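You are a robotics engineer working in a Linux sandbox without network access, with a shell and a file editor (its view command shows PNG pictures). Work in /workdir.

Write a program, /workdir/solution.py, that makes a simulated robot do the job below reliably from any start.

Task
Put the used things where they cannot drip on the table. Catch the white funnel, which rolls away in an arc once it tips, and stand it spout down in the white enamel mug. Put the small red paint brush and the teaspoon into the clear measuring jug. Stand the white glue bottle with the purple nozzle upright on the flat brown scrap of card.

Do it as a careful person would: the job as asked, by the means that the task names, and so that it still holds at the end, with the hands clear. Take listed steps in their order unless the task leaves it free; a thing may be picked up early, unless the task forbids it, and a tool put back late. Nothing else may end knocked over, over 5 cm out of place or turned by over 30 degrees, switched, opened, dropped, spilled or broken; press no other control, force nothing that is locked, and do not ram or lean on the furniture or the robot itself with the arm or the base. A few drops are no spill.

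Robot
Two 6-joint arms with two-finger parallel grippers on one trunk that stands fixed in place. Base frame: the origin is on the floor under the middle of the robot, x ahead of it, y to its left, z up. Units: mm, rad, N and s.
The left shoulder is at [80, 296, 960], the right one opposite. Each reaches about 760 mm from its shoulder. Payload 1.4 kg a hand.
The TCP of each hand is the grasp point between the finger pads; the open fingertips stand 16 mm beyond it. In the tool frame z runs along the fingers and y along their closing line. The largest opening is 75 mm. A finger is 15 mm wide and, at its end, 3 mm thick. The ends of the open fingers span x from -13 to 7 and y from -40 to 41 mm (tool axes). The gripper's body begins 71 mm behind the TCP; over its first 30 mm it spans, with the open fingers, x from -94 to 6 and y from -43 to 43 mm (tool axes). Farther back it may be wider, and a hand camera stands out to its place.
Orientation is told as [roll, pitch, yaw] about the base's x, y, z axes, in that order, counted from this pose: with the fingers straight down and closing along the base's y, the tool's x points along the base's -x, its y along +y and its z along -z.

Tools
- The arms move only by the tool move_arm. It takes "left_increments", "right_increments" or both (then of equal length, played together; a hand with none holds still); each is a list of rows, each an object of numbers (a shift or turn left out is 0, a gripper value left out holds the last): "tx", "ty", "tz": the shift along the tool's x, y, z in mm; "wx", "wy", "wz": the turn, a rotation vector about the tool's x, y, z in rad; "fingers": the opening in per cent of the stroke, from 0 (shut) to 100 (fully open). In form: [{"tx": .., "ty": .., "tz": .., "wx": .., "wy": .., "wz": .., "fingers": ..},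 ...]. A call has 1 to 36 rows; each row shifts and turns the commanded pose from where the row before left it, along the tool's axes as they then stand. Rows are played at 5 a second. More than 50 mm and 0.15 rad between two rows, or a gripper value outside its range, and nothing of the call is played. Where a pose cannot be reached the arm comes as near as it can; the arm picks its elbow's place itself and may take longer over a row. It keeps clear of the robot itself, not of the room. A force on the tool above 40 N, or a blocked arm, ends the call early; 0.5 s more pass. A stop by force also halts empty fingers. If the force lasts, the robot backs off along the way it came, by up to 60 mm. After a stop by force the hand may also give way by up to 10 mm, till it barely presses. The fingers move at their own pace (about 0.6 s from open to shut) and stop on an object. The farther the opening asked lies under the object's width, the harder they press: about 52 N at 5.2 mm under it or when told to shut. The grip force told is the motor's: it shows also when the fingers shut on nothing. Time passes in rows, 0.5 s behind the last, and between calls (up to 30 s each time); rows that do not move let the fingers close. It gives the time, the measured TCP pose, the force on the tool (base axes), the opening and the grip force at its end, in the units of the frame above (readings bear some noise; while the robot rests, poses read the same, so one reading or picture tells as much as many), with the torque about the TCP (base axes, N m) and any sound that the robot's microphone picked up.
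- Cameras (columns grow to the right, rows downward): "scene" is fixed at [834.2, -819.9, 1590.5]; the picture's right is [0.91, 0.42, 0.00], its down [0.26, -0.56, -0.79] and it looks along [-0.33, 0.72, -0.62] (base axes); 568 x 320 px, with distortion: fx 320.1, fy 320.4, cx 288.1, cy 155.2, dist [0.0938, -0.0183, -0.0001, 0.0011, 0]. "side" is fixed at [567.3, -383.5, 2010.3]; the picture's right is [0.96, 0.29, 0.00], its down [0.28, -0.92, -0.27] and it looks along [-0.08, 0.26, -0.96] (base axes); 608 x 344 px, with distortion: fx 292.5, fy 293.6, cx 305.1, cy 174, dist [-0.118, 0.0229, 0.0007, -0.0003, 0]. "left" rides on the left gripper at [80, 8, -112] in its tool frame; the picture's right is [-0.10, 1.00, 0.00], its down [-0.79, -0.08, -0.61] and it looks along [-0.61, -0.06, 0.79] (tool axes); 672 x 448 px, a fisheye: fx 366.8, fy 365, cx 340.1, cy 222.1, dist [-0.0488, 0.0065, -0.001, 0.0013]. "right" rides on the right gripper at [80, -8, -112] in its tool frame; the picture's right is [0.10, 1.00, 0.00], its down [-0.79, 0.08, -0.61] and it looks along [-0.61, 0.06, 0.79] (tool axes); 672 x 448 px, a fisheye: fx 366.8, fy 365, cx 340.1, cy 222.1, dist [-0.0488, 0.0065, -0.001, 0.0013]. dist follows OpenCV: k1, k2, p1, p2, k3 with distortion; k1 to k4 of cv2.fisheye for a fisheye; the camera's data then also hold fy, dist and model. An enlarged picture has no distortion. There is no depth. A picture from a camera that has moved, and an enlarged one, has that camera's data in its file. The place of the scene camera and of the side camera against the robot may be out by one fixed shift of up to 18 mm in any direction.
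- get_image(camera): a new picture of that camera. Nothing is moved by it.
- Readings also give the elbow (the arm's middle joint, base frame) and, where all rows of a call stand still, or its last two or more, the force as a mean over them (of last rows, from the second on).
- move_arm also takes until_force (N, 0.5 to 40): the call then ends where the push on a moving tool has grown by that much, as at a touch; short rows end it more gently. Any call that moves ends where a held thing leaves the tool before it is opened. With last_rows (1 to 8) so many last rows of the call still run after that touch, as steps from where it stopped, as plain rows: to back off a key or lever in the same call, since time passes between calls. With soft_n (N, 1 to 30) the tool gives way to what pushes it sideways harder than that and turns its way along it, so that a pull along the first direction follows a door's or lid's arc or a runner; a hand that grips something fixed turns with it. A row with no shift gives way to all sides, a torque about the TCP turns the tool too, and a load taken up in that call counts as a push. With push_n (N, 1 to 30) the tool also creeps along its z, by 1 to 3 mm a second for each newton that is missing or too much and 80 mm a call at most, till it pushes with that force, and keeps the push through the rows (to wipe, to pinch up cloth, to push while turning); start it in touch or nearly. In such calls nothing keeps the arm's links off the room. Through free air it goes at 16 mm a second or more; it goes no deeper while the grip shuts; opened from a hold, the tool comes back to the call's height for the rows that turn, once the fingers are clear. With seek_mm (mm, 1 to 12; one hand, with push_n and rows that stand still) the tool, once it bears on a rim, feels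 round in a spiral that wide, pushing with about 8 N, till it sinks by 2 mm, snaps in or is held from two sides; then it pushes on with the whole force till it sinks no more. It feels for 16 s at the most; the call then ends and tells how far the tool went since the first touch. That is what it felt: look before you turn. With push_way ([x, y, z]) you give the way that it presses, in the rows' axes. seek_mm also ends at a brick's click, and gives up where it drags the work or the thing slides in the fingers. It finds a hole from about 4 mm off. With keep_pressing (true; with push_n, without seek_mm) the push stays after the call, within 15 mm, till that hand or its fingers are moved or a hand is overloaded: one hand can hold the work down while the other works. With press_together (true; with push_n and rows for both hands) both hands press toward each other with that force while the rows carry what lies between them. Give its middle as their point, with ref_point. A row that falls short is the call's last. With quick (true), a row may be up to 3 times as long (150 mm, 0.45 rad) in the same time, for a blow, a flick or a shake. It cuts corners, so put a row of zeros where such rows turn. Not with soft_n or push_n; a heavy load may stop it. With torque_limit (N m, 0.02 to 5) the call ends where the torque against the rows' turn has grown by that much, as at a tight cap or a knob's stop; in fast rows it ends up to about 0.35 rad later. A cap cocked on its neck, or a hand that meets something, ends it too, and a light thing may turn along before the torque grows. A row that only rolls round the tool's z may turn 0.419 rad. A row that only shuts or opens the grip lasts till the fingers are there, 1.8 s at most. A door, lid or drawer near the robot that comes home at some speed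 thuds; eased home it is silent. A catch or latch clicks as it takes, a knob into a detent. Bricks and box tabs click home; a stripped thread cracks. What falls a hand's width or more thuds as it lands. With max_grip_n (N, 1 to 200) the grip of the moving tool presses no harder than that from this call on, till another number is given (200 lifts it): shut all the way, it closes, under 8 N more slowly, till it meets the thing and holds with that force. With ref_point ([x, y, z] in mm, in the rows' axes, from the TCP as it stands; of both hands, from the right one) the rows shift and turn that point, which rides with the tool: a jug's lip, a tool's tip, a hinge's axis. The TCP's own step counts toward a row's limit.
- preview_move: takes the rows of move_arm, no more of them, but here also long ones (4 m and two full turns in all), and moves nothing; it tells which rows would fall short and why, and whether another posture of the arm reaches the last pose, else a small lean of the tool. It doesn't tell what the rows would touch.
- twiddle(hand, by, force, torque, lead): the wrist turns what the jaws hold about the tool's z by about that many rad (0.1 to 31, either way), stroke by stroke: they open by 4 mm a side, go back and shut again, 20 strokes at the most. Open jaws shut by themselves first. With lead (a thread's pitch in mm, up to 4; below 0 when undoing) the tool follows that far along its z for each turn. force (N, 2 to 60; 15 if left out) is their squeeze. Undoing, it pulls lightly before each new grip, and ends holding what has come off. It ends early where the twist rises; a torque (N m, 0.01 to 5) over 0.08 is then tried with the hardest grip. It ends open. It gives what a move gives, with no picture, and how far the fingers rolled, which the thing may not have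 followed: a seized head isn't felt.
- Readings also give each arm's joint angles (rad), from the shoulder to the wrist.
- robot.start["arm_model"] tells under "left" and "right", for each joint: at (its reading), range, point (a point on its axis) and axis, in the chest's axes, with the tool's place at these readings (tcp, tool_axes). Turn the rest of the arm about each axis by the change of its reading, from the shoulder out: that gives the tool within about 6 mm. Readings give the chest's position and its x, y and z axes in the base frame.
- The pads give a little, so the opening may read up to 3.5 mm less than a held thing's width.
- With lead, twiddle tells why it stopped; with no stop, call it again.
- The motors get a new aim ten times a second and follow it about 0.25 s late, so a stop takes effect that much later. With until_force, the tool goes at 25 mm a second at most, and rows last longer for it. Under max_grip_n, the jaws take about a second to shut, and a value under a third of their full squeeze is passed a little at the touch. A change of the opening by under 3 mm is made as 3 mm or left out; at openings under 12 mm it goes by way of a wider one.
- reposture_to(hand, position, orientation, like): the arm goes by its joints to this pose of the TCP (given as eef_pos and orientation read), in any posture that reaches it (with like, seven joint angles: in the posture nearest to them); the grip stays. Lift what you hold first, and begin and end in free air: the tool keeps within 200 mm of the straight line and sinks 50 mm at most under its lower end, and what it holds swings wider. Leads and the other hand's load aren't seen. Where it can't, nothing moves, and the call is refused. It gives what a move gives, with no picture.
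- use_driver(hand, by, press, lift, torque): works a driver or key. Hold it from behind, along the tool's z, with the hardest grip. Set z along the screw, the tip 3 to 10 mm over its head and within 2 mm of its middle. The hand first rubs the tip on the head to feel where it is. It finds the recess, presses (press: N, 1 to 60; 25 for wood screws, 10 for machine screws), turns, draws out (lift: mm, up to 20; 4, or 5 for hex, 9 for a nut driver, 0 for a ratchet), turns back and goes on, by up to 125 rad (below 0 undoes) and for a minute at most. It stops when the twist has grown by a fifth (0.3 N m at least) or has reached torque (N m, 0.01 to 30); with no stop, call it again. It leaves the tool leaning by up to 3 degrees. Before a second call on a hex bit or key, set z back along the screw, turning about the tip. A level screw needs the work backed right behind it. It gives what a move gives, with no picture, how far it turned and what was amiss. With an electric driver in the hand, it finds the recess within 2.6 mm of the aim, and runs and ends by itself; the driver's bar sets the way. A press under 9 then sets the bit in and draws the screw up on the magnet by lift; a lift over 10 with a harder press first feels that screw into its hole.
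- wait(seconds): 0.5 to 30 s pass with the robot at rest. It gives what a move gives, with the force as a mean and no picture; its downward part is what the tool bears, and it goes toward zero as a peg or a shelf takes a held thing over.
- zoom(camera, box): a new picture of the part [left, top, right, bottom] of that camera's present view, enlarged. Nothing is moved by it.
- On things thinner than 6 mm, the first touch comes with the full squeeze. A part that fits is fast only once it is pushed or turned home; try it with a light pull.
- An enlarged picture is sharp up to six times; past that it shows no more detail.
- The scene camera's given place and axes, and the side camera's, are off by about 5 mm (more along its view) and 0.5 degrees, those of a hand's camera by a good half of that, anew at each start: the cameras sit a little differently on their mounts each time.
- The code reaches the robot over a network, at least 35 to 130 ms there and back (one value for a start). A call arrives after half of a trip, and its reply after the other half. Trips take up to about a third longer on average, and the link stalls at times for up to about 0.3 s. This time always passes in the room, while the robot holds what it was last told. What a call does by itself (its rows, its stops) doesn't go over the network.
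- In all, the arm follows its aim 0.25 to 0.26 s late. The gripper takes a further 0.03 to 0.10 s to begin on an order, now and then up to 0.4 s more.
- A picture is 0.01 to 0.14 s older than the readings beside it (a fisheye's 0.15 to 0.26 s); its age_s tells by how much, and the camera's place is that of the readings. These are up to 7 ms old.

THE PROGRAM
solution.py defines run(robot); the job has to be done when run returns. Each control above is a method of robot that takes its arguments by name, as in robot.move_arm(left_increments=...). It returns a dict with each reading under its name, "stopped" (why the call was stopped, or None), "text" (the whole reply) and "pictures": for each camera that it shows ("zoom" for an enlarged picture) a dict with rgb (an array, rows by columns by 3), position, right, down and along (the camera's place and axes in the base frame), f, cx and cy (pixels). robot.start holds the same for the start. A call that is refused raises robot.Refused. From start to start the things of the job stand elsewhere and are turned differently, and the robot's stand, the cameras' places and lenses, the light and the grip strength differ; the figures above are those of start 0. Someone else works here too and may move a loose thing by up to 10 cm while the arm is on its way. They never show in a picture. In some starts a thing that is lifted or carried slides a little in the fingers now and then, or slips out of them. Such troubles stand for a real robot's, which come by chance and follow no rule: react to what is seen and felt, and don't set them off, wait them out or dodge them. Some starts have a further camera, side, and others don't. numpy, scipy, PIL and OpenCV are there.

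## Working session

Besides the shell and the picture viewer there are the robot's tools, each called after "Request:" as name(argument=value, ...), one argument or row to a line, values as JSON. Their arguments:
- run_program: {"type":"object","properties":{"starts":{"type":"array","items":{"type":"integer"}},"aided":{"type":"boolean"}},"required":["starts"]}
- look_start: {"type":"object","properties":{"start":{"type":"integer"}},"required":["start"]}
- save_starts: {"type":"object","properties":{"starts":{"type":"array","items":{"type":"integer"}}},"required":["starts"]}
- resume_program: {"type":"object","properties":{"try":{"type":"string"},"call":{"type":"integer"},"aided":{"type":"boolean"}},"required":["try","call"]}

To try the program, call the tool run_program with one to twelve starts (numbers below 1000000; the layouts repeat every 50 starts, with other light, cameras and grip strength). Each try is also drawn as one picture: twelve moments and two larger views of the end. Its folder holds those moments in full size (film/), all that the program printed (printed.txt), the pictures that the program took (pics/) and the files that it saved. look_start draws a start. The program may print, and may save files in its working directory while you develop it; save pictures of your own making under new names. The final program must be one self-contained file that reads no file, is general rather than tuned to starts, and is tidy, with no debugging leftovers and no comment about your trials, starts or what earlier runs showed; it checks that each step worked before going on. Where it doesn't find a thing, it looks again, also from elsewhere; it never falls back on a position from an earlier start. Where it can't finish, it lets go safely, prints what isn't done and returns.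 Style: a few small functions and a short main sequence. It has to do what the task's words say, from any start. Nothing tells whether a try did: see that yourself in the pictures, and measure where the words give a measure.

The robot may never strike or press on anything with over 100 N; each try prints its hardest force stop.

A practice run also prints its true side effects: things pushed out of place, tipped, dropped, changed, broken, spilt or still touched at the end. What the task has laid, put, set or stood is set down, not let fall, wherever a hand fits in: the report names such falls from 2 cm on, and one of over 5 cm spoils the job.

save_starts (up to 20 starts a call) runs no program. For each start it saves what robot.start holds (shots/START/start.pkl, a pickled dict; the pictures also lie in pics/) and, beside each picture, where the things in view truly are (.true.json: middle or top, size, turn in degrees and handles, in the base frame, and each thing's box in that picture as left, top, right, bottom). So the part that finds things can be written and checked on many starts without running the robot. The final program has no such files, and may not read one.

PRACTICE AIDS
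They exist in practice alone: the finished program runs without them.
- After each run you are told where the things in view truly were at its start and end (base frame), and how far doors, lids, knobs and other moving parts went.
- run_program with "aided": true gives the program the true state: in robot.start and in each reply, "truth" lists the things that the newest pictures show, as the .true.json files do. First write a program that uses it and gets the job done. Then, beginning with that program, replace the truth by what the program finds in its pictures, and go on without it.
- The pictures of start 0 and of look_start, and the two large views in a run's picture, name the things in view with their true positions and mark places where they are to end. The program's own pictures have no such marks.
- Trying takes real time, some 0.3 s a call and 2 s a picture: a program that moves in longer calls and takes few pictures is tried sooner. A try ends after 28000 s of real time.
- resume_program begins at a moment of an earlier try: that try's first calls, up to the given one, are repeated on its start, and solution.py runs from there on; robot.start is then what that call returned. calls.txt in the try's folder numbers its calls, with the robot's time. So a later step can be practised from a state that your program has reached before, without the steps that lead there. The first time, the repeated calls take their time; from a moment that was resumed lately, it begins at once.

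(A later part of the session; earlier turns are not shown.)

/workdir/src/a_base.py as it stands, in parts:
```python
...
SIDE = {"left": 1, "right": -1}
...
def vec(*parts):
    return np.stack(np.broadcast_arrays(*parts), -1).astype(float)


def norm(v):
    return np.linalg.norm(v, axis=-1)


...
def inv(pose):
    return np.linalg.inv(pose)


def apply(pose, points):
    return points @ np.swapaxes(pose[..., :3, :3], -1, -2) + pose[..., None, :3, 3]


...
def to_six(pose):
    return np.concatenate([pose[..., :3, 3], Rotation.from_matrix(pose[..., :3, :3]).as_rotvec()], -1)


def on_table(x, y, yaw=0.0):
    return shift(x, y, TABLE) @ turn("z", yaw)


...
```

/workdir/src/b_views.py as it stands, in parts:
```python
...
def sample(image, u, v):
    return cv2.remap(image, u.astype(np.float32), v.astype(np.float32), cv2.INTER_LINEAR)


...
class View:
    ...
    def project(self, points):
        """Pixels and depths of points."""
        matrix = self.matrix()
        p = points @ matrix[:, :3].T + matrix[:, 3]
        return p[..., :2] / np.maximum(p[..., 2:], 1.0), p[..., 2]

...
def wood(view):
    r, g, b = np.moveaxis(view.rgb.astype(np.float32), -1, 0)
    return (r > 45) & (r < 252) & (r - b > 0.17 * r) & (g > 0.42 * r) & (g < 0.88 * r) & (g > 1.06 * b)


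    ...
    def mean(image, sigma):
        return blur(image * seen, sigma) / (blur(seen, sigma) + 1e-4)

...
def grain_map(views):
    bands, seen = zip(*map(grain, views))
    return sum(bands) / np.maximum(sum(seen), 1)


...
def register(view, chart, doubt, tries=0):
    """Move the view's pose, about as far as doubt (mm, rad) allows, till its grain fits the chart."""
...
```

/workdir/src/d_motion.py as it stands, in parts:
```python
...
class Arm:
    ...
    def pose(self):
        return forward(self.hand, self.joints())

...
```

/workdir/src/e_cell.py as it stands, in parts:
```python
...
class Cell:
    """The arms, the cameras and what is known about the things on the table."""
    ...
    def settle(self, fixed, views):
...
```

```bash
cd /workdir && cat src/d_motion.py src/e_cell.py dev/main_survey.py
```

```text
# ---------------------------------------------------------------- moving

def lattice(xs, ys, zs, pitch):
    axes = [np.linspace(lo, hi, int((hi - lo) / pitch) + 1) for lo, hi in (xs, ys, zs)]
    return vec(*np.meshgrid(*axes)).reshape(-1, 3)


ROBOT_BODY = np.vstack([lattice((0, 150), (-220, 220), (900, 900), 20), lattice((-30, 50), (-40, 40), (900, 1700), 25)])


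def between(a, b, share):
    """Poses on the straight way from a to b."""
    return a @ from_six(np.multiply.outer(share, to_six(inv(a) @ b)))


class Arm:
    """One arm with its calibration, its commanded pose and what it holds."""

    def __init__(self, robot, hand):
        self.robot, self.hand, self.reply = robot, hand, robot.start
        self.command = read_pose(robot.start, hand)
        self.offset = np.zeros(6)
        self.mount = self.given_mount = inv(self.command) @ picture_pose(robot.start["pictures"][hand])
        self.load = np.zeros((0, 3))

    def read_joints(self):
        return inverse(self.hand, read_pose(self.reply, self.hand))

    def joints(self):
        return self.read_joints() + self.offset

    def pose(self):
        return forward(self.hand, self.joints())

    def width(self):
        return self.reply[self.hand + "_grip_width"]

    def balls(self, q=None, opening=None):
        return arm_balls(self.hand, self.joints() if q is None else q, self.width() if opening is None else opening)

    def send(self, rows, **options):
        self.reply = self.robot.move_arm(**{self.hand + "_increments": rows}, **options)
        short = any("out of reach" in key for key in self.reply)
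        if self.reply["stopped"] or short:
            self.command = read_pose(self.reply, self.hand)
        return self.reply["stopped"] or ("out of reach" if short else None)

    def play(self, way, speed, **options):
        """Follow way(share), which gives joint angles, with a soft start and end. Returns why it stopped."""
        for count in range(3, 400):
            share = np.linspace(0, 1, count + 1)
            poses = forward(self.hand, way(share ** 2 * (3 - 2 * share)) - self.offset)
            poses[0] = self.command
            steps = to_six(inv(poses[:-1]) @ poses[1:])
            if norm(steps[1:, :3]).max() < speed / 5 and norm(steps[1:, 3:]).max() < min(0.13, speed / 1400):
                break
        rows = [dict(zip(("tx", "ty", "tz", "wx", "wy", "wz"), step.tolist())) for step in steps]
        for first in range(0, count, 36):
            self.command = poses[min(first + 36, count)]
            stopped = self.send(rows[first:first + 36], **options)
            if stopped:
                return stopped
        return None

    def aimed_joints(self):
        return inverse(self.hand, self.command) + self.offset

    def swing(self, goal, speed=200):
        start = self.aimed_joints()
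        stopped = self.play(lambda share: start + np.outer(share, goal - start), speed)
        if stopped:
            raise Trouble(f"the {self.hand} arm stopped: {stopped}")

    def slide(self, goal, speed=60, **options):
        """Move the tool on a straight line. Returns why it stopped."""
        start = forward(self.hand, self.aimed_joints())
        return self.play(lambda share: inverse(self.hand, between(start, goal, share)), speed, **options)

    def grip(self, opening, force=200):
        self.send([{"fingers": float(np.clip(opening / 0.75, 0, 100))}], max_grip_n=force)
        return self.width()


class Space:
    """Free space for one arm among a cloud of obstacle points."""

    def __init__(self, arm, cloud, opening=None, load=None):
        self.arm, self.tree, self.opening = arm, cKDTree(np.vstack([cloud, ROBOT_BODY])), opening
        self.load = arm.load if load is None else load

    def room(self, q, limit=45):
        """Least gap between the arm, with its load, and the obstacles or the table."""
        centres, radii = self.arm.balls(q, self.opening)
        centres = np.concatenate([centres[..., :-2, :], apply(forward(self.arm.hand, q), self.load)], -2)
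        radii = np.r_[radii[:-2], np.full(len(self.load), 3.0)]
        gaps = self.tree.query(centres, distance_upper_bound=limit + radii.max())[0]
        return np.minimum((np.minimum(gaps, centres[..., 2] - TABLE) - radii).min(-1), limit)

    def clear(self, a, b, need):
        count = int(abs(b - a).max() / 0.035) + 3
        q = np.linspace(a, b, count)
        return self.room(q[2::4]).min() >= need and self.room(q).min() >= need

    def route(self, goal):
        """Joint waypoints from where the arm is to goal."""
        start = self.arm.aimed_joints()
        tight = self.room(np.array([start, goal])).min() - 3
        for need, spread in ((30, 0.25), (22, 0.45), (12, 0.6)):
            if self.clear(start, goal, min(need, tight)):
                return [goal]
            vias = start + RNG.uniform(-0.1, 1.1, (300, 1)) * (goal - start) + RNG.normal(size=(300, 6)) * spread
            vias = vias[(joint_room(vias) > 0.05) & (self.room(vias) > need + 5)]
            vias = vias[np.argsort(norm(vias - start) + norm(vias - goal))[:60]]
            firsts, lasts = [], []
            for via in vias:
                out, home = (self.clear(end, via, min(need, tight)) for end in (start, goal))
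                if out and home:
                    return [via, goal]
                firsts, lasts = firsts + [via] * int(out), lasts + [via] * int(home)
            for a in firsts[:8]:
                for b in lasts[:8]:
                    if self.clear(a, b, min(need, tight)):
                        return [a, b, goal]
        raise Trouble(f"no clear way for the {self.arm.hand} arm")


# ---------------------------------------------------------------- the work cell

PARKED = np.array([-0.25, -0.75, 1.85, 1.2, 0, 0])  # joint angles of the right arm; the left mirrors them
SURVEY = np.array([[0.67, 0.15, 1.27, 1.41, -0.45, -1.88], [-0.24, 0.49, 0.72, 1.4, 0.34, -1.83],
                   [0.37, 0.1, 1.1, 1.44, -0.12, 0.38], [-0.19, 0.21, 1.33, 0.93, 0.41, 1.87],
                   [-0.56, 0.52, 0.93, 1.09, 0.67, 1.85]])
UNSEEN = np.vstack([lattice((330, 660), (-700, 700), (1055, 1055), 20), lattice((660, 660), (-700, 700), (1055, 1260), 20)])


def mirrored(hand, q):
    return q * np.where([True, False, False, False, True, True], -SIDE[hand], 1)


class Cell:
    """The arms, the cameras and what is known about the things on the table."""

    def __init__(self, robot):
        self.robot = robot
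        self.arms = {hand: Arm(robot, hand) for hand in SIDE}
        self.fixed = {name: picture_pose(robot.start["pictures"][name])
                      for name in ("side", "scene") if name in robot.start["pictures"]}
        self.chart, self.sightings = None, []
        self.things, self.fixtures = {}, UNSEEN

    def other(self, arm):
        return self.arms["left" if arm.hand == "right" else "right"]

    def cloud(self, arm, without=()):
        centres, radii = self.other(arm).balls()
        skin = (centres[:, None] + radii[:, None, None] * BALL).reshape(-1, 3)
        things = [apply(pose, SHAPES[name]) for name, pose in self.things.items() if name not in without]
        return np.vstack([self.fixtures, skin] + things)

    def travel(self, arm, goal, without=()):
        for q in Space(arm, self.cloud(arm, without)).route(goal):
            arm.swing(q)

    def park(self, arm):
        self.travel(arm, mirrored(arm.hand, PARKED))

    def masked(self, view):
        for arm in self.arms.values():
            centres, radii = arm.balls()
            if view.camera == arm.hand:
                own = hand_balls(arm.width())
                own = own[own[:, 2] > -100]
                view.hide(apply(view.pose @ inv(arm.mount), own[:, :3]), own[:, 3] + 2.5)
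            else:
                view.hide(centres, radii + 7)
        return view

    def hand_view(self, arm):
        arm.reply = self.robot.wait(seconds=0.5)
        view = View(self.robot.get_image(camera=arm.hand)["pictures"][arm.hand], arm.hand, arm.pose() @ arm.mount)
        view.joints = arm.read_joints()
        return self.masked(view)

    def fixed_views(self, points):
        """Enlarged pictures from the fixed cameras that together show the points."""
        views = []
        for name, pose in self.fixed.items():
            picture = self.robot.start["pictures"][name]
            full, local = np.array(picture["rgb"].shape[1::-1]), apply(inv(pose), points)
            pixels = cv2.projectPoints(local, np.zeros(3), np.zeros(3), lens_matrix(picture),
                                       np.array(picture.get("dist", np.zeros(5)), float))[0][:, 0]
            pixels = pixels[((pixels > 0) & (pixels < full)).all(1) & (norm(local[:, :2]) < 1.4 * local[:, 2])]
            size = full / np.clip(np.median(norm(local)) / picture["f"] / 1.15, 1.5, 5)
            while len(pixels):
                top = pixels[:, 1].min()
                corner = np.array([pixels[pixels[:, 1] < top + 0.88 * size[1], 0].min(), top]) - 0.06 * size
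                corner = np.clip(corner, 0, full - size)
                zoom = self.robot.zoom(camera=name, box=np.r_[corner, corner + size].tolist())["pictures"]["zoom"]
                views.append(self.masked(View(zoom, name, pose)))
                reach = np.where(corner + size > full - 1, full, corner + 0.94 * size)
                pixels = pixels[~((pixels >= corner) & (pixels <= reach)).all(1)]
        return views

    def raise_arms(self):
        for arm in self.arms.values():
            pose = arm.pose()
            arm.slide(shift(z=max(1015 - pose[2, 3], 0)) @ pose, 150)
            arm.swing(np.r_[arm.joints()[0], PARKED[1:]])
            arm.swing(mirrored(arm.hand, PARKED))

    def survey(self):
        """Look over the table with every camera, calibrate, and return the views."""
        fixed, views = self.fixed_views(WORK_AREA), []
        for arm in self.arms.values():
            for q in SURVEY:
                self.travel(arm, mirrored(arm.hand, q))
                views.append(self.hand_view(arm))
            self.park(arm)
        return self.settle(fixed, views)

    def settle(self, fixed, views):
        main = next(iter(self.fixed))
        for doubt, tries in (((10, 0.05), 4000), ((3, 0.008), 200)):
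            self.chart = grain_map([view for view in fixed if view.camera == main])
            self.sightings = [view for view in views if register(view, self.chart, doubt, tries)]
            if any(sum(view.camera == hand for view in self.sightings) < 2 for hand in SIDE):
                raise Trouble("the hand cameras could not be calibrated")
            self.fixed[main] = calibrate(self.arms, self.sightings, self.fixed[main], (doubt[0], 0.008 if tries > 200 else 0.002))
            for view in fixed + views:
                arm = self.arms.get(view.camera)
                view.pose = forward(arm.hand, view.joints + arm.offset) @ arm.mount if arm else self.fixed[view.camera]
        return fixed + views


WORK_AREA = lattice((340, 800), (-620, 560), (TABLE, TABLE + 140), 35)
SHAPES = {}

import pickle
def run(robot):
    cell=Cell(robot); cell.raise_arms()
    cell.settle=lambda f,v:(f,v)
    f,v=cell.survey()
    pickle.dump(dict(fixed=[x.__dict__ for x in f],views=[x.__dict__ for x in v],start=robot.start),open('log.pkl','wb'))
    print(len(f))
```

View /workdir/start0/pics/000_scene.png

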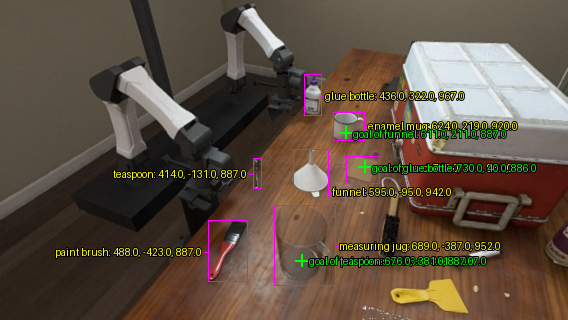

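```bash
cd /workdir && ls runs/011_start0 runs/011_start0/pics | head -70; cat shots/0/pics/000_side.true.json | head -60; ls shots/0/pics
```

```text
runs/011_start0:
calls.txt
film
film.png
log.pkl
pics
printed.txt
solution.py

runs/011_start0/pics:
000_left.json
000_left.png
000_right.json
000_right.png
000_scene.json
000_scene.png
000_side.json
000_side.png
009_zoom.json
009_zoom.png
010_zoom.json
010_zoom.png
011_zoom.json
011_zoom.png
012_zoom.json
012_zoom.png
013_zoom.json
013_zoom.png
014_zoom.json
014_zoom.png
015_zoom.json
015_zoom.png
016_zoom.json
016_zoom.png
017_zoom.json
017_zoom.png
018_zoom.json
018_zoom.png
019_zoom.json
019_zoom.png
020_zoom.json
020_zoom.png
024_left.json
024_left.png
028_left.json
028_left.png
032_left.json
032_left.png
036_left.json
036_left.png
039_left.json
039_left.png
045_right.json
045_right.png
049_right.json
049_right.png
053_right.json
053_right.png
057_right.json
057_right.png
060_right.json
060_right.png
{"time_s": 0.0, "things": [{"name": "funnel", "centre": [595.0, -95.0, 942.0], "size": [135.0, 115.0, 125.0], "yaw": -54.0, "tilt": 0, "foot_top_z": [880.0, 1005.0], "box": [317, 167, 346, 199]}, {"name": "enamel mug", "centre": [624.0, 219.0, 920.0], "size": [118.0, 86.0, 80.0], "yaw": 32.0, "tilt": 0, "foot_top_z": [880.0, 960.0], "handles": [[672.0, 249.0, 931.0]], "box": [345, 99, 374, 126]}, {"name": "paint brush", "centre": [488.0, -423.0, 887.0], "size": [176.0, 41.0, 13.0], "yaw": 99.0, "tilt": 0, "foot_top_z": [880.0, 893.0], "handles": [[496.0, -474.0, 886.0]], "box": [275, 233, 290, 283]}, {"name": "measuring jug", "centre": [689.0, -387.0, 952.0], "size": [173.0, 120.0, 145.0], "yaw": -26.0, "tilt": 0, "foot_top_z": [880.0, 1025.0], "handles": [[761.0, -423.0, 960.0]], "box": [318, 243, 361, 285]}, {"name": "teaspoon",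 "centre": [414.0, -131.0, 887.0], "size": [140.0, 29.0, 14.0], "yaw": 118.0, "tilt": 0, "foot_top_z": [880.0, 894.0], "handles": [[423.0, -148.0, 887.0]], "box": [281, 163, 291, 197]}, {"name": "glue bottle", "centre": [436.0, 322.0, 967.0], "size": [66.0, 42.0, 175.0], "yaw": -177.0, "tilt": 0, "foot_top_z": [880.0, 1055.0], "box": [315, 60, 331, 90]}, {"name": "scrap card", "centre": [729.0, 40.0, 881.0], "size": [120.0, 80.0, 3.0], "yaw": -90.0, "tilt": 0, "foot_top_z": [880.0, 883.0], "box": [360, 146, 385, 179]}, {"name": "sanding block", "centre": [480.0, -700.0, 895.0], "size": [110.0, 62.0, 30.0], "yaw": -90.0, "tilt": 0, "foot_top_z": [880.0, 910.0], "box": [241, 314, 269, 352]}]}000_left.json
000_left.png
000_left.true.json
000_right.json
000_right.png
000_right.true.json
000_scene.json
000_scene.png
000_scene.true.json
000_side.json
000_side.png
000_side.true.json
```

```bash
cd /workdir && cat > dev/lib.py <<'EOF'
import pickle, json, glob, time, sys, types, os
def build(extra=()):
    src=''.join(open(f).read() for f in sorted(glob.glob('/workdir/src/*.py')))
    m=types.ModuleType('sol'); m.__file__='/tmp/sol_build.py'; open('/tmp/sol_build.py','w').write(src)
    exec(compile(src,'/tmp/sol_build.py','exec'),m.__dict__); sys.modules['sol']=m
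    return m
S=build()
globals().update({k:v for k,v in S.__dict__.items() if not k.startswith('__')})
STARTS=[0,2,4,9,11,12,24,25,30,33,38,44]
def mk(d):
    v=object.__new__(S.View); v.__dict__.update(d); v.cues={}; return v
def load(s,drop_side=False,run=None):
    p=sorted(glob.glob(f'/workdir/runs/{run or "*"}_start{s}/log.pkl'))[-1]
    L=pickle.load(open(p,'rb'))
    r=types.SimpleNamespace(start=L['start'])
    if drop_side: r.start['pictures'].pop('side',None)
    cell=S.Cell(r)
    f=[mk(d) for d in L['fixed'] if d['camera'] in cell.fixed]; v=[mk(d) for d in L['views']]
    return cell,f,v
def truth(s):
    out={}
    for p in glob.glob(f'/workdir/shots/{s%50}/pics/*.true.json'):
        for t in json.load(open(p))['things']: out[t['name']]=t
    return out
OFF={'funnel':10,'enamel mug':16,'measuring jug':14.5}
NAMES={'funnel':'funnel','mug':'enamel mug','jug':'measuring jug','bottle':'glue bottle','brush':'paint brush','spoon':'teaspoon','card':'scrap card'}
def true_pose(s,name):
    t=truth(s)[NAMES[name]]; y=np.radians(t['yaw']); o=OFF.get(t['name'],0)
    return S.on_table(t['centre'][0]-o*np.cos(y),t['centre'][1]-o*np.sin(y),y)
def save(path,img):
    cv2.imwrite(path,np.clip(img,0,255).astype(np.uint8)[...,::-1] if img.ndim==3 else np.clip(img,0,255).astype(np.uint8))
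def sheet(imgs,cols,w=None):
    if w: imgs=[cv2.resize(i,(w,int(i.shape[0]*w/i.shape[1])),interpolation=cv2.INTER_AREA) for i in imgs]
    imgs=[np.dstack([i]*3) if i.ndim==2 else i for i in imgs]
    H=max(i.shape[0] for i in imgs); W=max(i.shape[1] for i in imgs); rows=(len(imgs)+cols-1)//cols
    out=np.zeros((rows*H,cols*W,3),np.uint8)
    for k,i in enumerate(imgs): out[k//cols*H:k//cols*H+i.shape[0],k%cols*W:k%cols*W+i.shape[1]]=np.clip(i,0,255)
    return out
np.set_printoptions(precision=2,suppress=True,linewidth=200)
EOF
cat > dev/t_settle.py <<'EOF'
from lib import *
for drop in (False,True):
  for s in STARTS:
    cell,f,v=load(s,drop); t=time.time(); c0=dict(cell.fixed)
    try: cell.settle(f,v)
    except Trouble as e: print(s,'FAIL',e,[round(getattr(x,'likeness',0),2) for x in v]); continue
    res=[]
    m=next(iter(cell.fixed)); cell.chart=grain_map([x for x in f if x.camera==m])
    for x in v:
        p=x.pose.copy()
        if register(x,cell.chart,(3,0.008),0): res.append(to_six(inv(p)@x.pose))
    res=np.array(res)
    print(s,drop,'%.1fs'%(time.time()-t),len(res),'like',np.array([getattr(x,'likeness',0) for x in v]).min().round(2),'res',np.sqrt((res[:,:3]**2).sum(1).mean()).round(1),np.degrees(np.sqrt((res[:,3:]**2).sum(1).mean())).round(2),'cam',(cell.fixed[m]-c0[m])[:3,3].round(0),'L',np.degrees(cell.arms['left'].offset).round(1),'R',np.degrees(cell.arms['right'].offset).round(1))
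EOF
cd dev && python t_settle.py
```

```text
0 False 6.8s 10 like 0.64 res 0.9 0.13 cam [-1. -6. -4.] L [-0.3 -0.5  0.3 -0.9  0.2 -1.6] R [-1.1 -0.3  0.3  1.8  2.9  2.7]
2 False 6.6s 10 like 0.64 res 0.7 0.2 cam [-11.  -1.  -0.] L [ 0.2 -0.1  0.1  1.1 -0.3 -0.6] R [ 0.  -0.2  0.5  0.4 -0.2 -1.9]
4 False 6.3s 10 like 0.63 res 0.9 0.15 cam [  6.  -5. -11.] L [-0.2 -0.3 -0.1 -0.5  0.2  1.3] R [-0.4  0.1 -0.5 -0.1  2.5 -3.8]
9 False 6.5s 10 like 0.62 res 0.7 0.18 cam [ 8. -0. -3.] L [ 0.1 -0.1 -0.2  1.5  2.  -1.2] R [ 0.4 -0.2  0.1 -0.5  0.2  2.3]
11 False 6.6s 10 like 0.61 res 0.6 0.15 cam [ 2.  0. -4.] L [-0.1 -0.3  0.2  2.2 -0.2 -2.8] R [-0.3 -0.2  0.6  2.2  0.4 -0.7]
12 False 6.6s 10 like 0.68 res 1.2 0.22 cam [ 3.  3. -7.] L [-0.7  0.4 -0.7  2.   1.2  0.9] R [-0.2 -0.5  0.2  1.6 -0.1 -0.3]
24 False 5.9s 10 like 0.69 res 0.7 0.15 cam [ 2.  3. -6.] L [-0.6 -0.1  0.5  1.   0.1  0.7] R [ 0.1  0.2 -0.   4.  -2.  -4.4]
25 False 6.1s 10 like 0.69 res 0.9 0.18 cam [ 6.  0. -7.] L [-0.8 -0.  -0.4 -2.7 -0.4 -2. ] R [-0.3  0.3 -0.6  0.4 -1.4  0.8]
30 False 6.1s 10 like 0.64 res 1.1 0.15 cam [  6.   4. -12.] L [-0.3 -0.1  0.   0.8 -1.1 -1.4] R [-0.8 -0.6  0.3  2.7  1.   0.8]
33 False 6.5s 10 like 0.68 res 1.0 0.21 cam [ 3. -0. -5.] L [ 0.3 -0.1 -0.6  0.   0.8  1.1] R [ 1.1 -0.1 -0.  -3.  -2.   1.7]
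38 False 5.6s 10 like 0.49 res 1.2 0.19 cam [ 4. -2. -5.] L [-0.3 -0.2  0.  -0.6 -1.6 -1.3] R [-1.3 -0.3  0.1  2.4  1.4  0.2]
44 False 6.3s 10 like 0.44 res 0.8 0.15 cam [-5.  2. -4.] L [ 0.2 -0.2  0.3  0.4 -0.2  2.5] R [ 0.2 -0.4  0.6  0.9  0.8 -1. ]
0 True 6.3s 10 like 0.55 res 1.1 0.18 cam [ 2. -0. -5.] L [-0.5 -0.2  0.1 -0.4  0.1 -2. ] R [-0.9 -0.3  0.3  2.1  2.7  2.7]
2 True 6.7s 10 like 0.53 res 0.8 0.17 cam [-4.  2. -2.] L [ 0.3 -0.4  0.2  1.  -0.4 -0.4] R [ 0.  -0.2  0.3  0.5 -0.3 -1.8]
4 True 6.7s 10 like 0.54 res 1.0 0.15 cam [ 3. -9. -7.] L [-0.2 -0.2 -0.1 -0.8  0.2  1.4] R [-0.3 -0.1 -0.1 -0.5  2.4 -3.6]
9 True 6.9s 10 like 0.44 res 0.8 0.15 cam [  9.   8. -13.] L [-0.2 -0.  -0.1  1.6  2.1 -1.4] R [ 0.7 -0.1 -0.  -0.1  0.   2.7]
11 True 7.0s 10 like 0.61 res 0.9 0.17 cam [ 4.  8. -7.] L [-0.1 -0.2  0.2  2.2 -0.4 -3. ] R [-0.4 -0.2  0.5  2.3  0.3 -0.9]
12 True 5.9s 10 like 0.62 res 0.7 0.19 cam [-2.  9.  2.] L [-0.6  0.3 -0.4  1.9  1.3  1.1] R [-0.  -0.2  0.   1.6  0.3  0. ]
24 True 6.2s 10 like 0.63 res 0.9 0.18 cam [7. 4. 1.] L [-0.9 -0.   0.7  0.9 -0.1  0.3] R [ 0.1  0.3 -0.2  4.1 -2.2 -4.6]
25 True 6.5s 10 like 0.59 res 1.0 0.2 cam [-2. -7. -1.] L [-0.8 -0.1 -0.2 -3.  -0.  -1.9] R [-0.3  0.3 -0.5 -0.  -1.1  0.9]
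30 True 6.7s 10 like 0.63 res 1.2 0.21 cam [-0.  7.  0.] L [ 0.1 -0.4  0.3  0.3 -1.1 -1.2] R [-0.7 -0.7  0.4  2.1  1.   0.8]
33 True 7.6s 10 like 0.52 res 2.0 0.35 cam [ 8. -5.  1.] L [ 0.6 -0.7 -0.6  0.1  1.2  2.1] R [ 1.2 -0.2 -0.3 -2.5 -1.4  2.4]
38 True 5.9s 10 like 0.48 res 1.1 0.19 cam [-0. -0. -8.] L [-0.5 -0.4  0.1 -0.5 -1.4 -1.4] R [-1.2 -0.3  0.   2.5  1.5  0.3]
44 True 6.2s 10 like 0.4 res 1.2 0.2 cam [-2.  1.  3.] L [-0.5  0.3 -0.1  0.4 -0.7  1.7] R [-0.1 -0.3  0.1  1.4  0.1 -1.4]
```

```bash
cd /workdir && cat > dev/t_show.py <<'EOF'
from lib import *
s=int(sys.argv[1])
cell,f,v=load(s); cell.settle(f,v)
def ring(r,z): a=np.linspace(0,6.283,40); return vec(r*np.cos(a),r*np.sin(a),z)
out=[]
for x in v:
    im=(x.rgb*(0.5+0.5*x.open[...,None])).astype(np.uint8).copy()
    for n,r,z in (('mug',42,78),('funnel',57.5,0),('funnel',6,125),('jug',59,145),('bottle',14.5,149)):
        p,d=x.project(apply(true_pose(s,n),ring(r,z)))
        if d.min()>20:
            for q in p: cv2.circle(im,tuple(map(int,q)),1,(0,255,0),-1)
    out.append(im)
save('/tmp/a.png',sheet(out,3,660))
EOF
cd dev && python t_show.py 0
```

```text
(no output)
```

View /tmp/a.png

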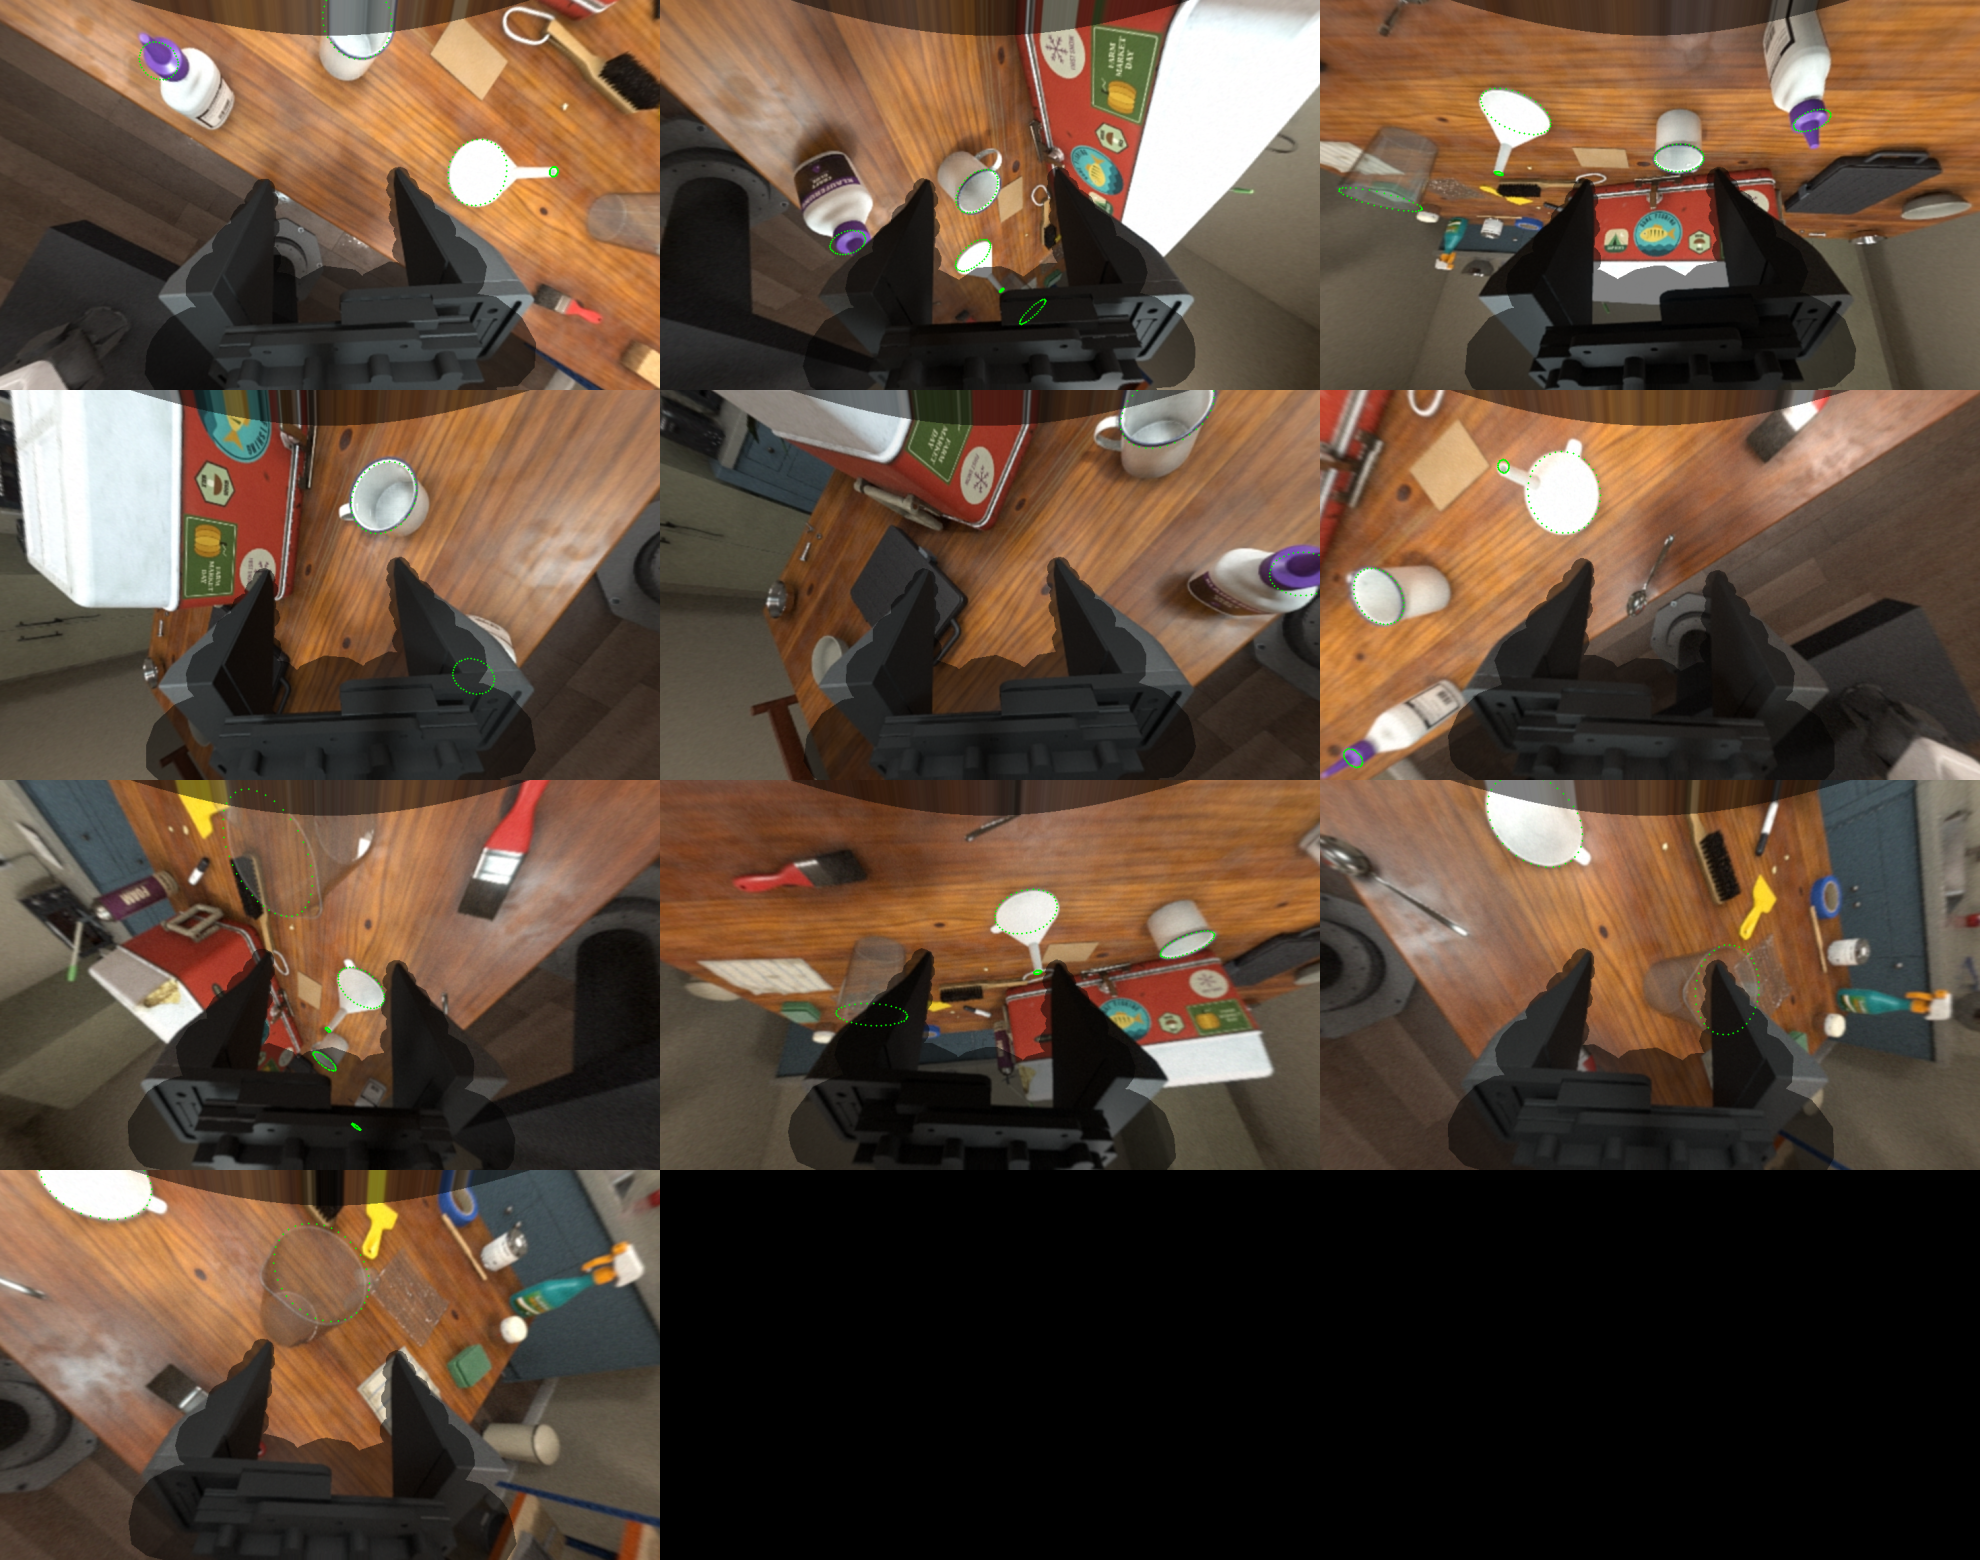

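```bash
cd /workdir && cat > dev/mkcache.py <<'EOF'
from lib import *
os.makedirs('/tmp/cache',exist_ok=True)
for s in STARTS:
    cell,f,v=load(s); cell.settle(f,v)
    m=next(iter(cell.fixed)); cell.chart=grain_map([x for x in f if x.camera==m])
    for x in v: register(x,cell.chart,(2,0.005),0)
    ok=[register(x,cell.chart,(8,0.01),600) for x in f if x.camera!=m]
    print(s,ok,[round(getattr(x,'likeness',0),2) for x in f if x.camera!=m])
    for x in f+v: x.cues={}
    pickle.dump([x.__dict__ for x in f+v],open(f'/tmp/cache/{s}.pkl','wb'))
EOF
cat >> dev/lib.py <<'EOF'
def cached(s): return [mk(d) for d in pickle.load(open(f'/tmp/cache/{s}.pkl','rb'))]
EOF
cat > dev/t_hull.py <<'EOF'
from lib import *
out=[]
for name,L,W in (('spoon',80,22),('brush',98,28)):
    xs=np.arange(-L,L,0.5); ys=np.arange(-W,W,0.5); zs=np.arange(-4,24,0.5)
    P=vec(*np.meshgrid(xs,ys,zs,indexing='ij')).reshape(len(xs),-1,3)
    acc=0;n=0;col=0
    for s in STARTS:
        for x in cached(s):
            if x.camera not in SIDE: continue
            T=true_pose(s,name); d=norm(x.pose[:3,3]-T[:3,3])
            if d>380: continue
            uv,dep=x.project(apply(T,P))
            ok=sample(x.open,uv[...,0],uv[...,1])*(dep>20)
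            if ok.mean()<0.6: continue
            nw=1-wood(x).astype(np.float32)
            acc=acc+sample(nw,uv[...,0],uv[...,1])*ok; n=n+ok
            col=col+sample(x.rgb,uv[...,0],uv[...,1])*ok[...,None]
    H=(acc/np.maximum(n,1)).reshape(len(xs),len(ys),len(zs)); C=(col/np.maximum(n,1)[...,None]).reshape(len(xs),len(ys),len(zs),3)
    print(name,n.max())
    side=H[:,len(ys)//2-3:len(ys)//2+4].mean(1).T[::-1]; top=H.max(2).T
    k=H[:,len(ys)//2-3:len(ys)//2+4].mean(1).argmax(1)
    print([(int(xs[i]),float(zs[k[i]]),float((H[i].max(1)>0.55*H[i].max()).sum()/2)) for i in range(0,len(xs),10)])
    out+= [cv2.resize(np.dstack([a*255]*3) if a.ndim==2 else a,None,fx=3,fy=3) for a in (side,top,C[:,:,20].transpose(1,0,2))]
W=max(o.shape[1] for o in out)
save('/tmp/a.png',np.vstack([np.pad(o,((0,4),(0,W-o.shape[1]),(0,0))) for o in out]))
EOF
cd dev && python mkcache.py && python t_hull.py
```

```text
0 [True, True, True, True, True, True, True] [np.float32(0.83), np.float32(0.84), np.float32(0.84), np.float32(0.65), np.float32(0.73), np.float32(0.7), np.float32(0.63)]
2 [True, True, True, True, True, True, True, True, True] [np.float32(0.67), np.float32(0.68), np.float32(0.76), np.float32(0.79), np.float32(0.79), np.float32(0.8), np.float32(0.78), np.float32(0.77), np.float32(0.7)]
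4 [True, True, True, True, True, True, True] [np.float32(0.68), np.float32(0.79), np.float32(0.77), np.float32(0.77), np.float32(0.49), np.float32(0.8), np.float32(0.58)]
9 [True, True, True, True, True, True, True, True, True] [np.float32(0.7), np.float32(0.69), np.float32(0.79), np.float32(0.49), np.float32(0.79), np.float32(0.57), np.float32(0.76), np.float32(0.55), np.float32(0.77)]
11 [True, True, True, True, True, True, True, True, True, True] [np.float32(0.78), np.float32(0.72), np.float32(0.7), np.float32(0.72), np.float32(0.74), np.float32(0.74), np.float32(0.77), np.float32(0.76), np.float32(0.79), np.float32(0.75)]
12 [True, True, True, True, True] [np.float32(0.71), np.float32(0.82), np.float32(0.79), np.float32(0.91), np.float32(0.85)]
24 [True, True, True, True, True, True] [np.float32(0.66), np.float32(0.8), np.float32(0.8), np.float32(0.72), np.float32(0.79), np.float32(0.73)]
25 [True, True, True, True, True, True, True, True, True] [np.float32(0.56), np.float32(0.63), np.float32(0.68), np.float32(0.77), np.float32(0.8), np.float32(0.77), np.float32(0.81), np.float32(0.79), np.float32(0.83)]
30 [True, True, True, True, True, True, True, True] [np.float32(0.67), np.float32(0.71), np.float32(0.7), np.float32(0.77), np.float32(0.77), np.float32(0.71), np.float32(0.81), np.float32(0.86)]
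33 [True, True, True, True, True, True, True, True, True, True, True, True, True] [np.float32(0.73), np.float32(0.81), np.float32(0.78), np.float32(0.74), np.float32(0.75), np.float32(0.78), np.float32(0.62), np.float32(0.67), np.float32(0.72), np.float32(0.72), np.float32(0.81), np.float32(0.72), np.float32(0.83)]
38 [True, True, True, True, True] [np.float32(0.76), np.float32(0.76), np.float32(0.77), np.float32(0.77), np.float32(0.68)]
44 [True, True, True, True, False, True, False] [np.float32(0.69), np.float32(0.77), np.float32(0.83), np.float32(0.79), np.float32(0.06), np.float32(0.77), np.float32(0.23)]
spoon 6.0
[(-80, -4.0, 0.5), (-75, -4.0, 5.0), (-70, -4.0, 5.5), (-65, -4.0, 17.0), (-60, 2.0, 7.5), (-55, 1.0, 8.0), (-50, -3.0, 14.0), (-45, -0.5, 10.0), (-40, -3.5, 26.5), (-35, -4.0, 31.5), (-30, -4.0, 6.0), (-25, -1.5, 10.5), (-20, -3.5, 7.0), (-15, -1.0, 20.0), (-10, 2.5, 19.0), (-5, 1.5, 13.0), (0, 23.5, 20.0), (5, 23.5, 26.0), (10, 23.5, 16.0), (15, 16.5, 16.5), (20, 5.5, 6.0), (25, 10.0, 14.0), (30, 4.5, 21.5), (35, 4.5, 17.5), (40, 1.0, 22.0), (45, 1.0, 31.5), (50, -4.0, 31.0), (55, -4.0, 25.0), (60, -4.0, 20.5), (65, -4.0, 11.0), (70, -4.0, 10.0), (75, -4.0, 26.0)]
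brush 14.0
[(-98, -2.5, 22.0), (-93, -2.5, 24.0), (-88, -2.5, 24.5), (-83, 2.5, 29.5), (-78, 1.5, 28.5), (-73, 3.5, 28.5), (-68, 9.0, 27.0), (-63, -3.0, 25.5), (-58, 10.5, 24.0), (-53, -1.5, 21.5), (-48, 9.5, 19.5), (-43, 9.0, 17.5), (-38, 0.0, 16.5), (-33, -0.5, 15.5), (-28, 6.0, 17.5), (-23, 3.0, 20.0), (-18, 7.5, 23.5), (-13, 5.0, 28.0), (-8, 1.5, 30.5), (-3, 8.5, 32.5), (2, 8.0, 30.5), (7, 19.5, 34.5), (12, 18.0, 37.5), (17, 0.0, 36.0), (22, 11.0, 37.0), (27, 11.5, 38.0), (32, 0.5, 36.5), (37, 9.5, 31.0), (42, 6.0, 27.0), (47, 0.5, 21.0), (52, -4.0, 29.5), (57, -4.0, 34.5), (62, -4.0, 30.0), (67, 22.0, 37.5), (72, 10.5, 35.0), (77, 1.0, 33.0), (82, 4.0, 19.0), (87, -2.0, 34.0), (92, 1.5, 16.5), (97, -4.0, 4.5)]
```

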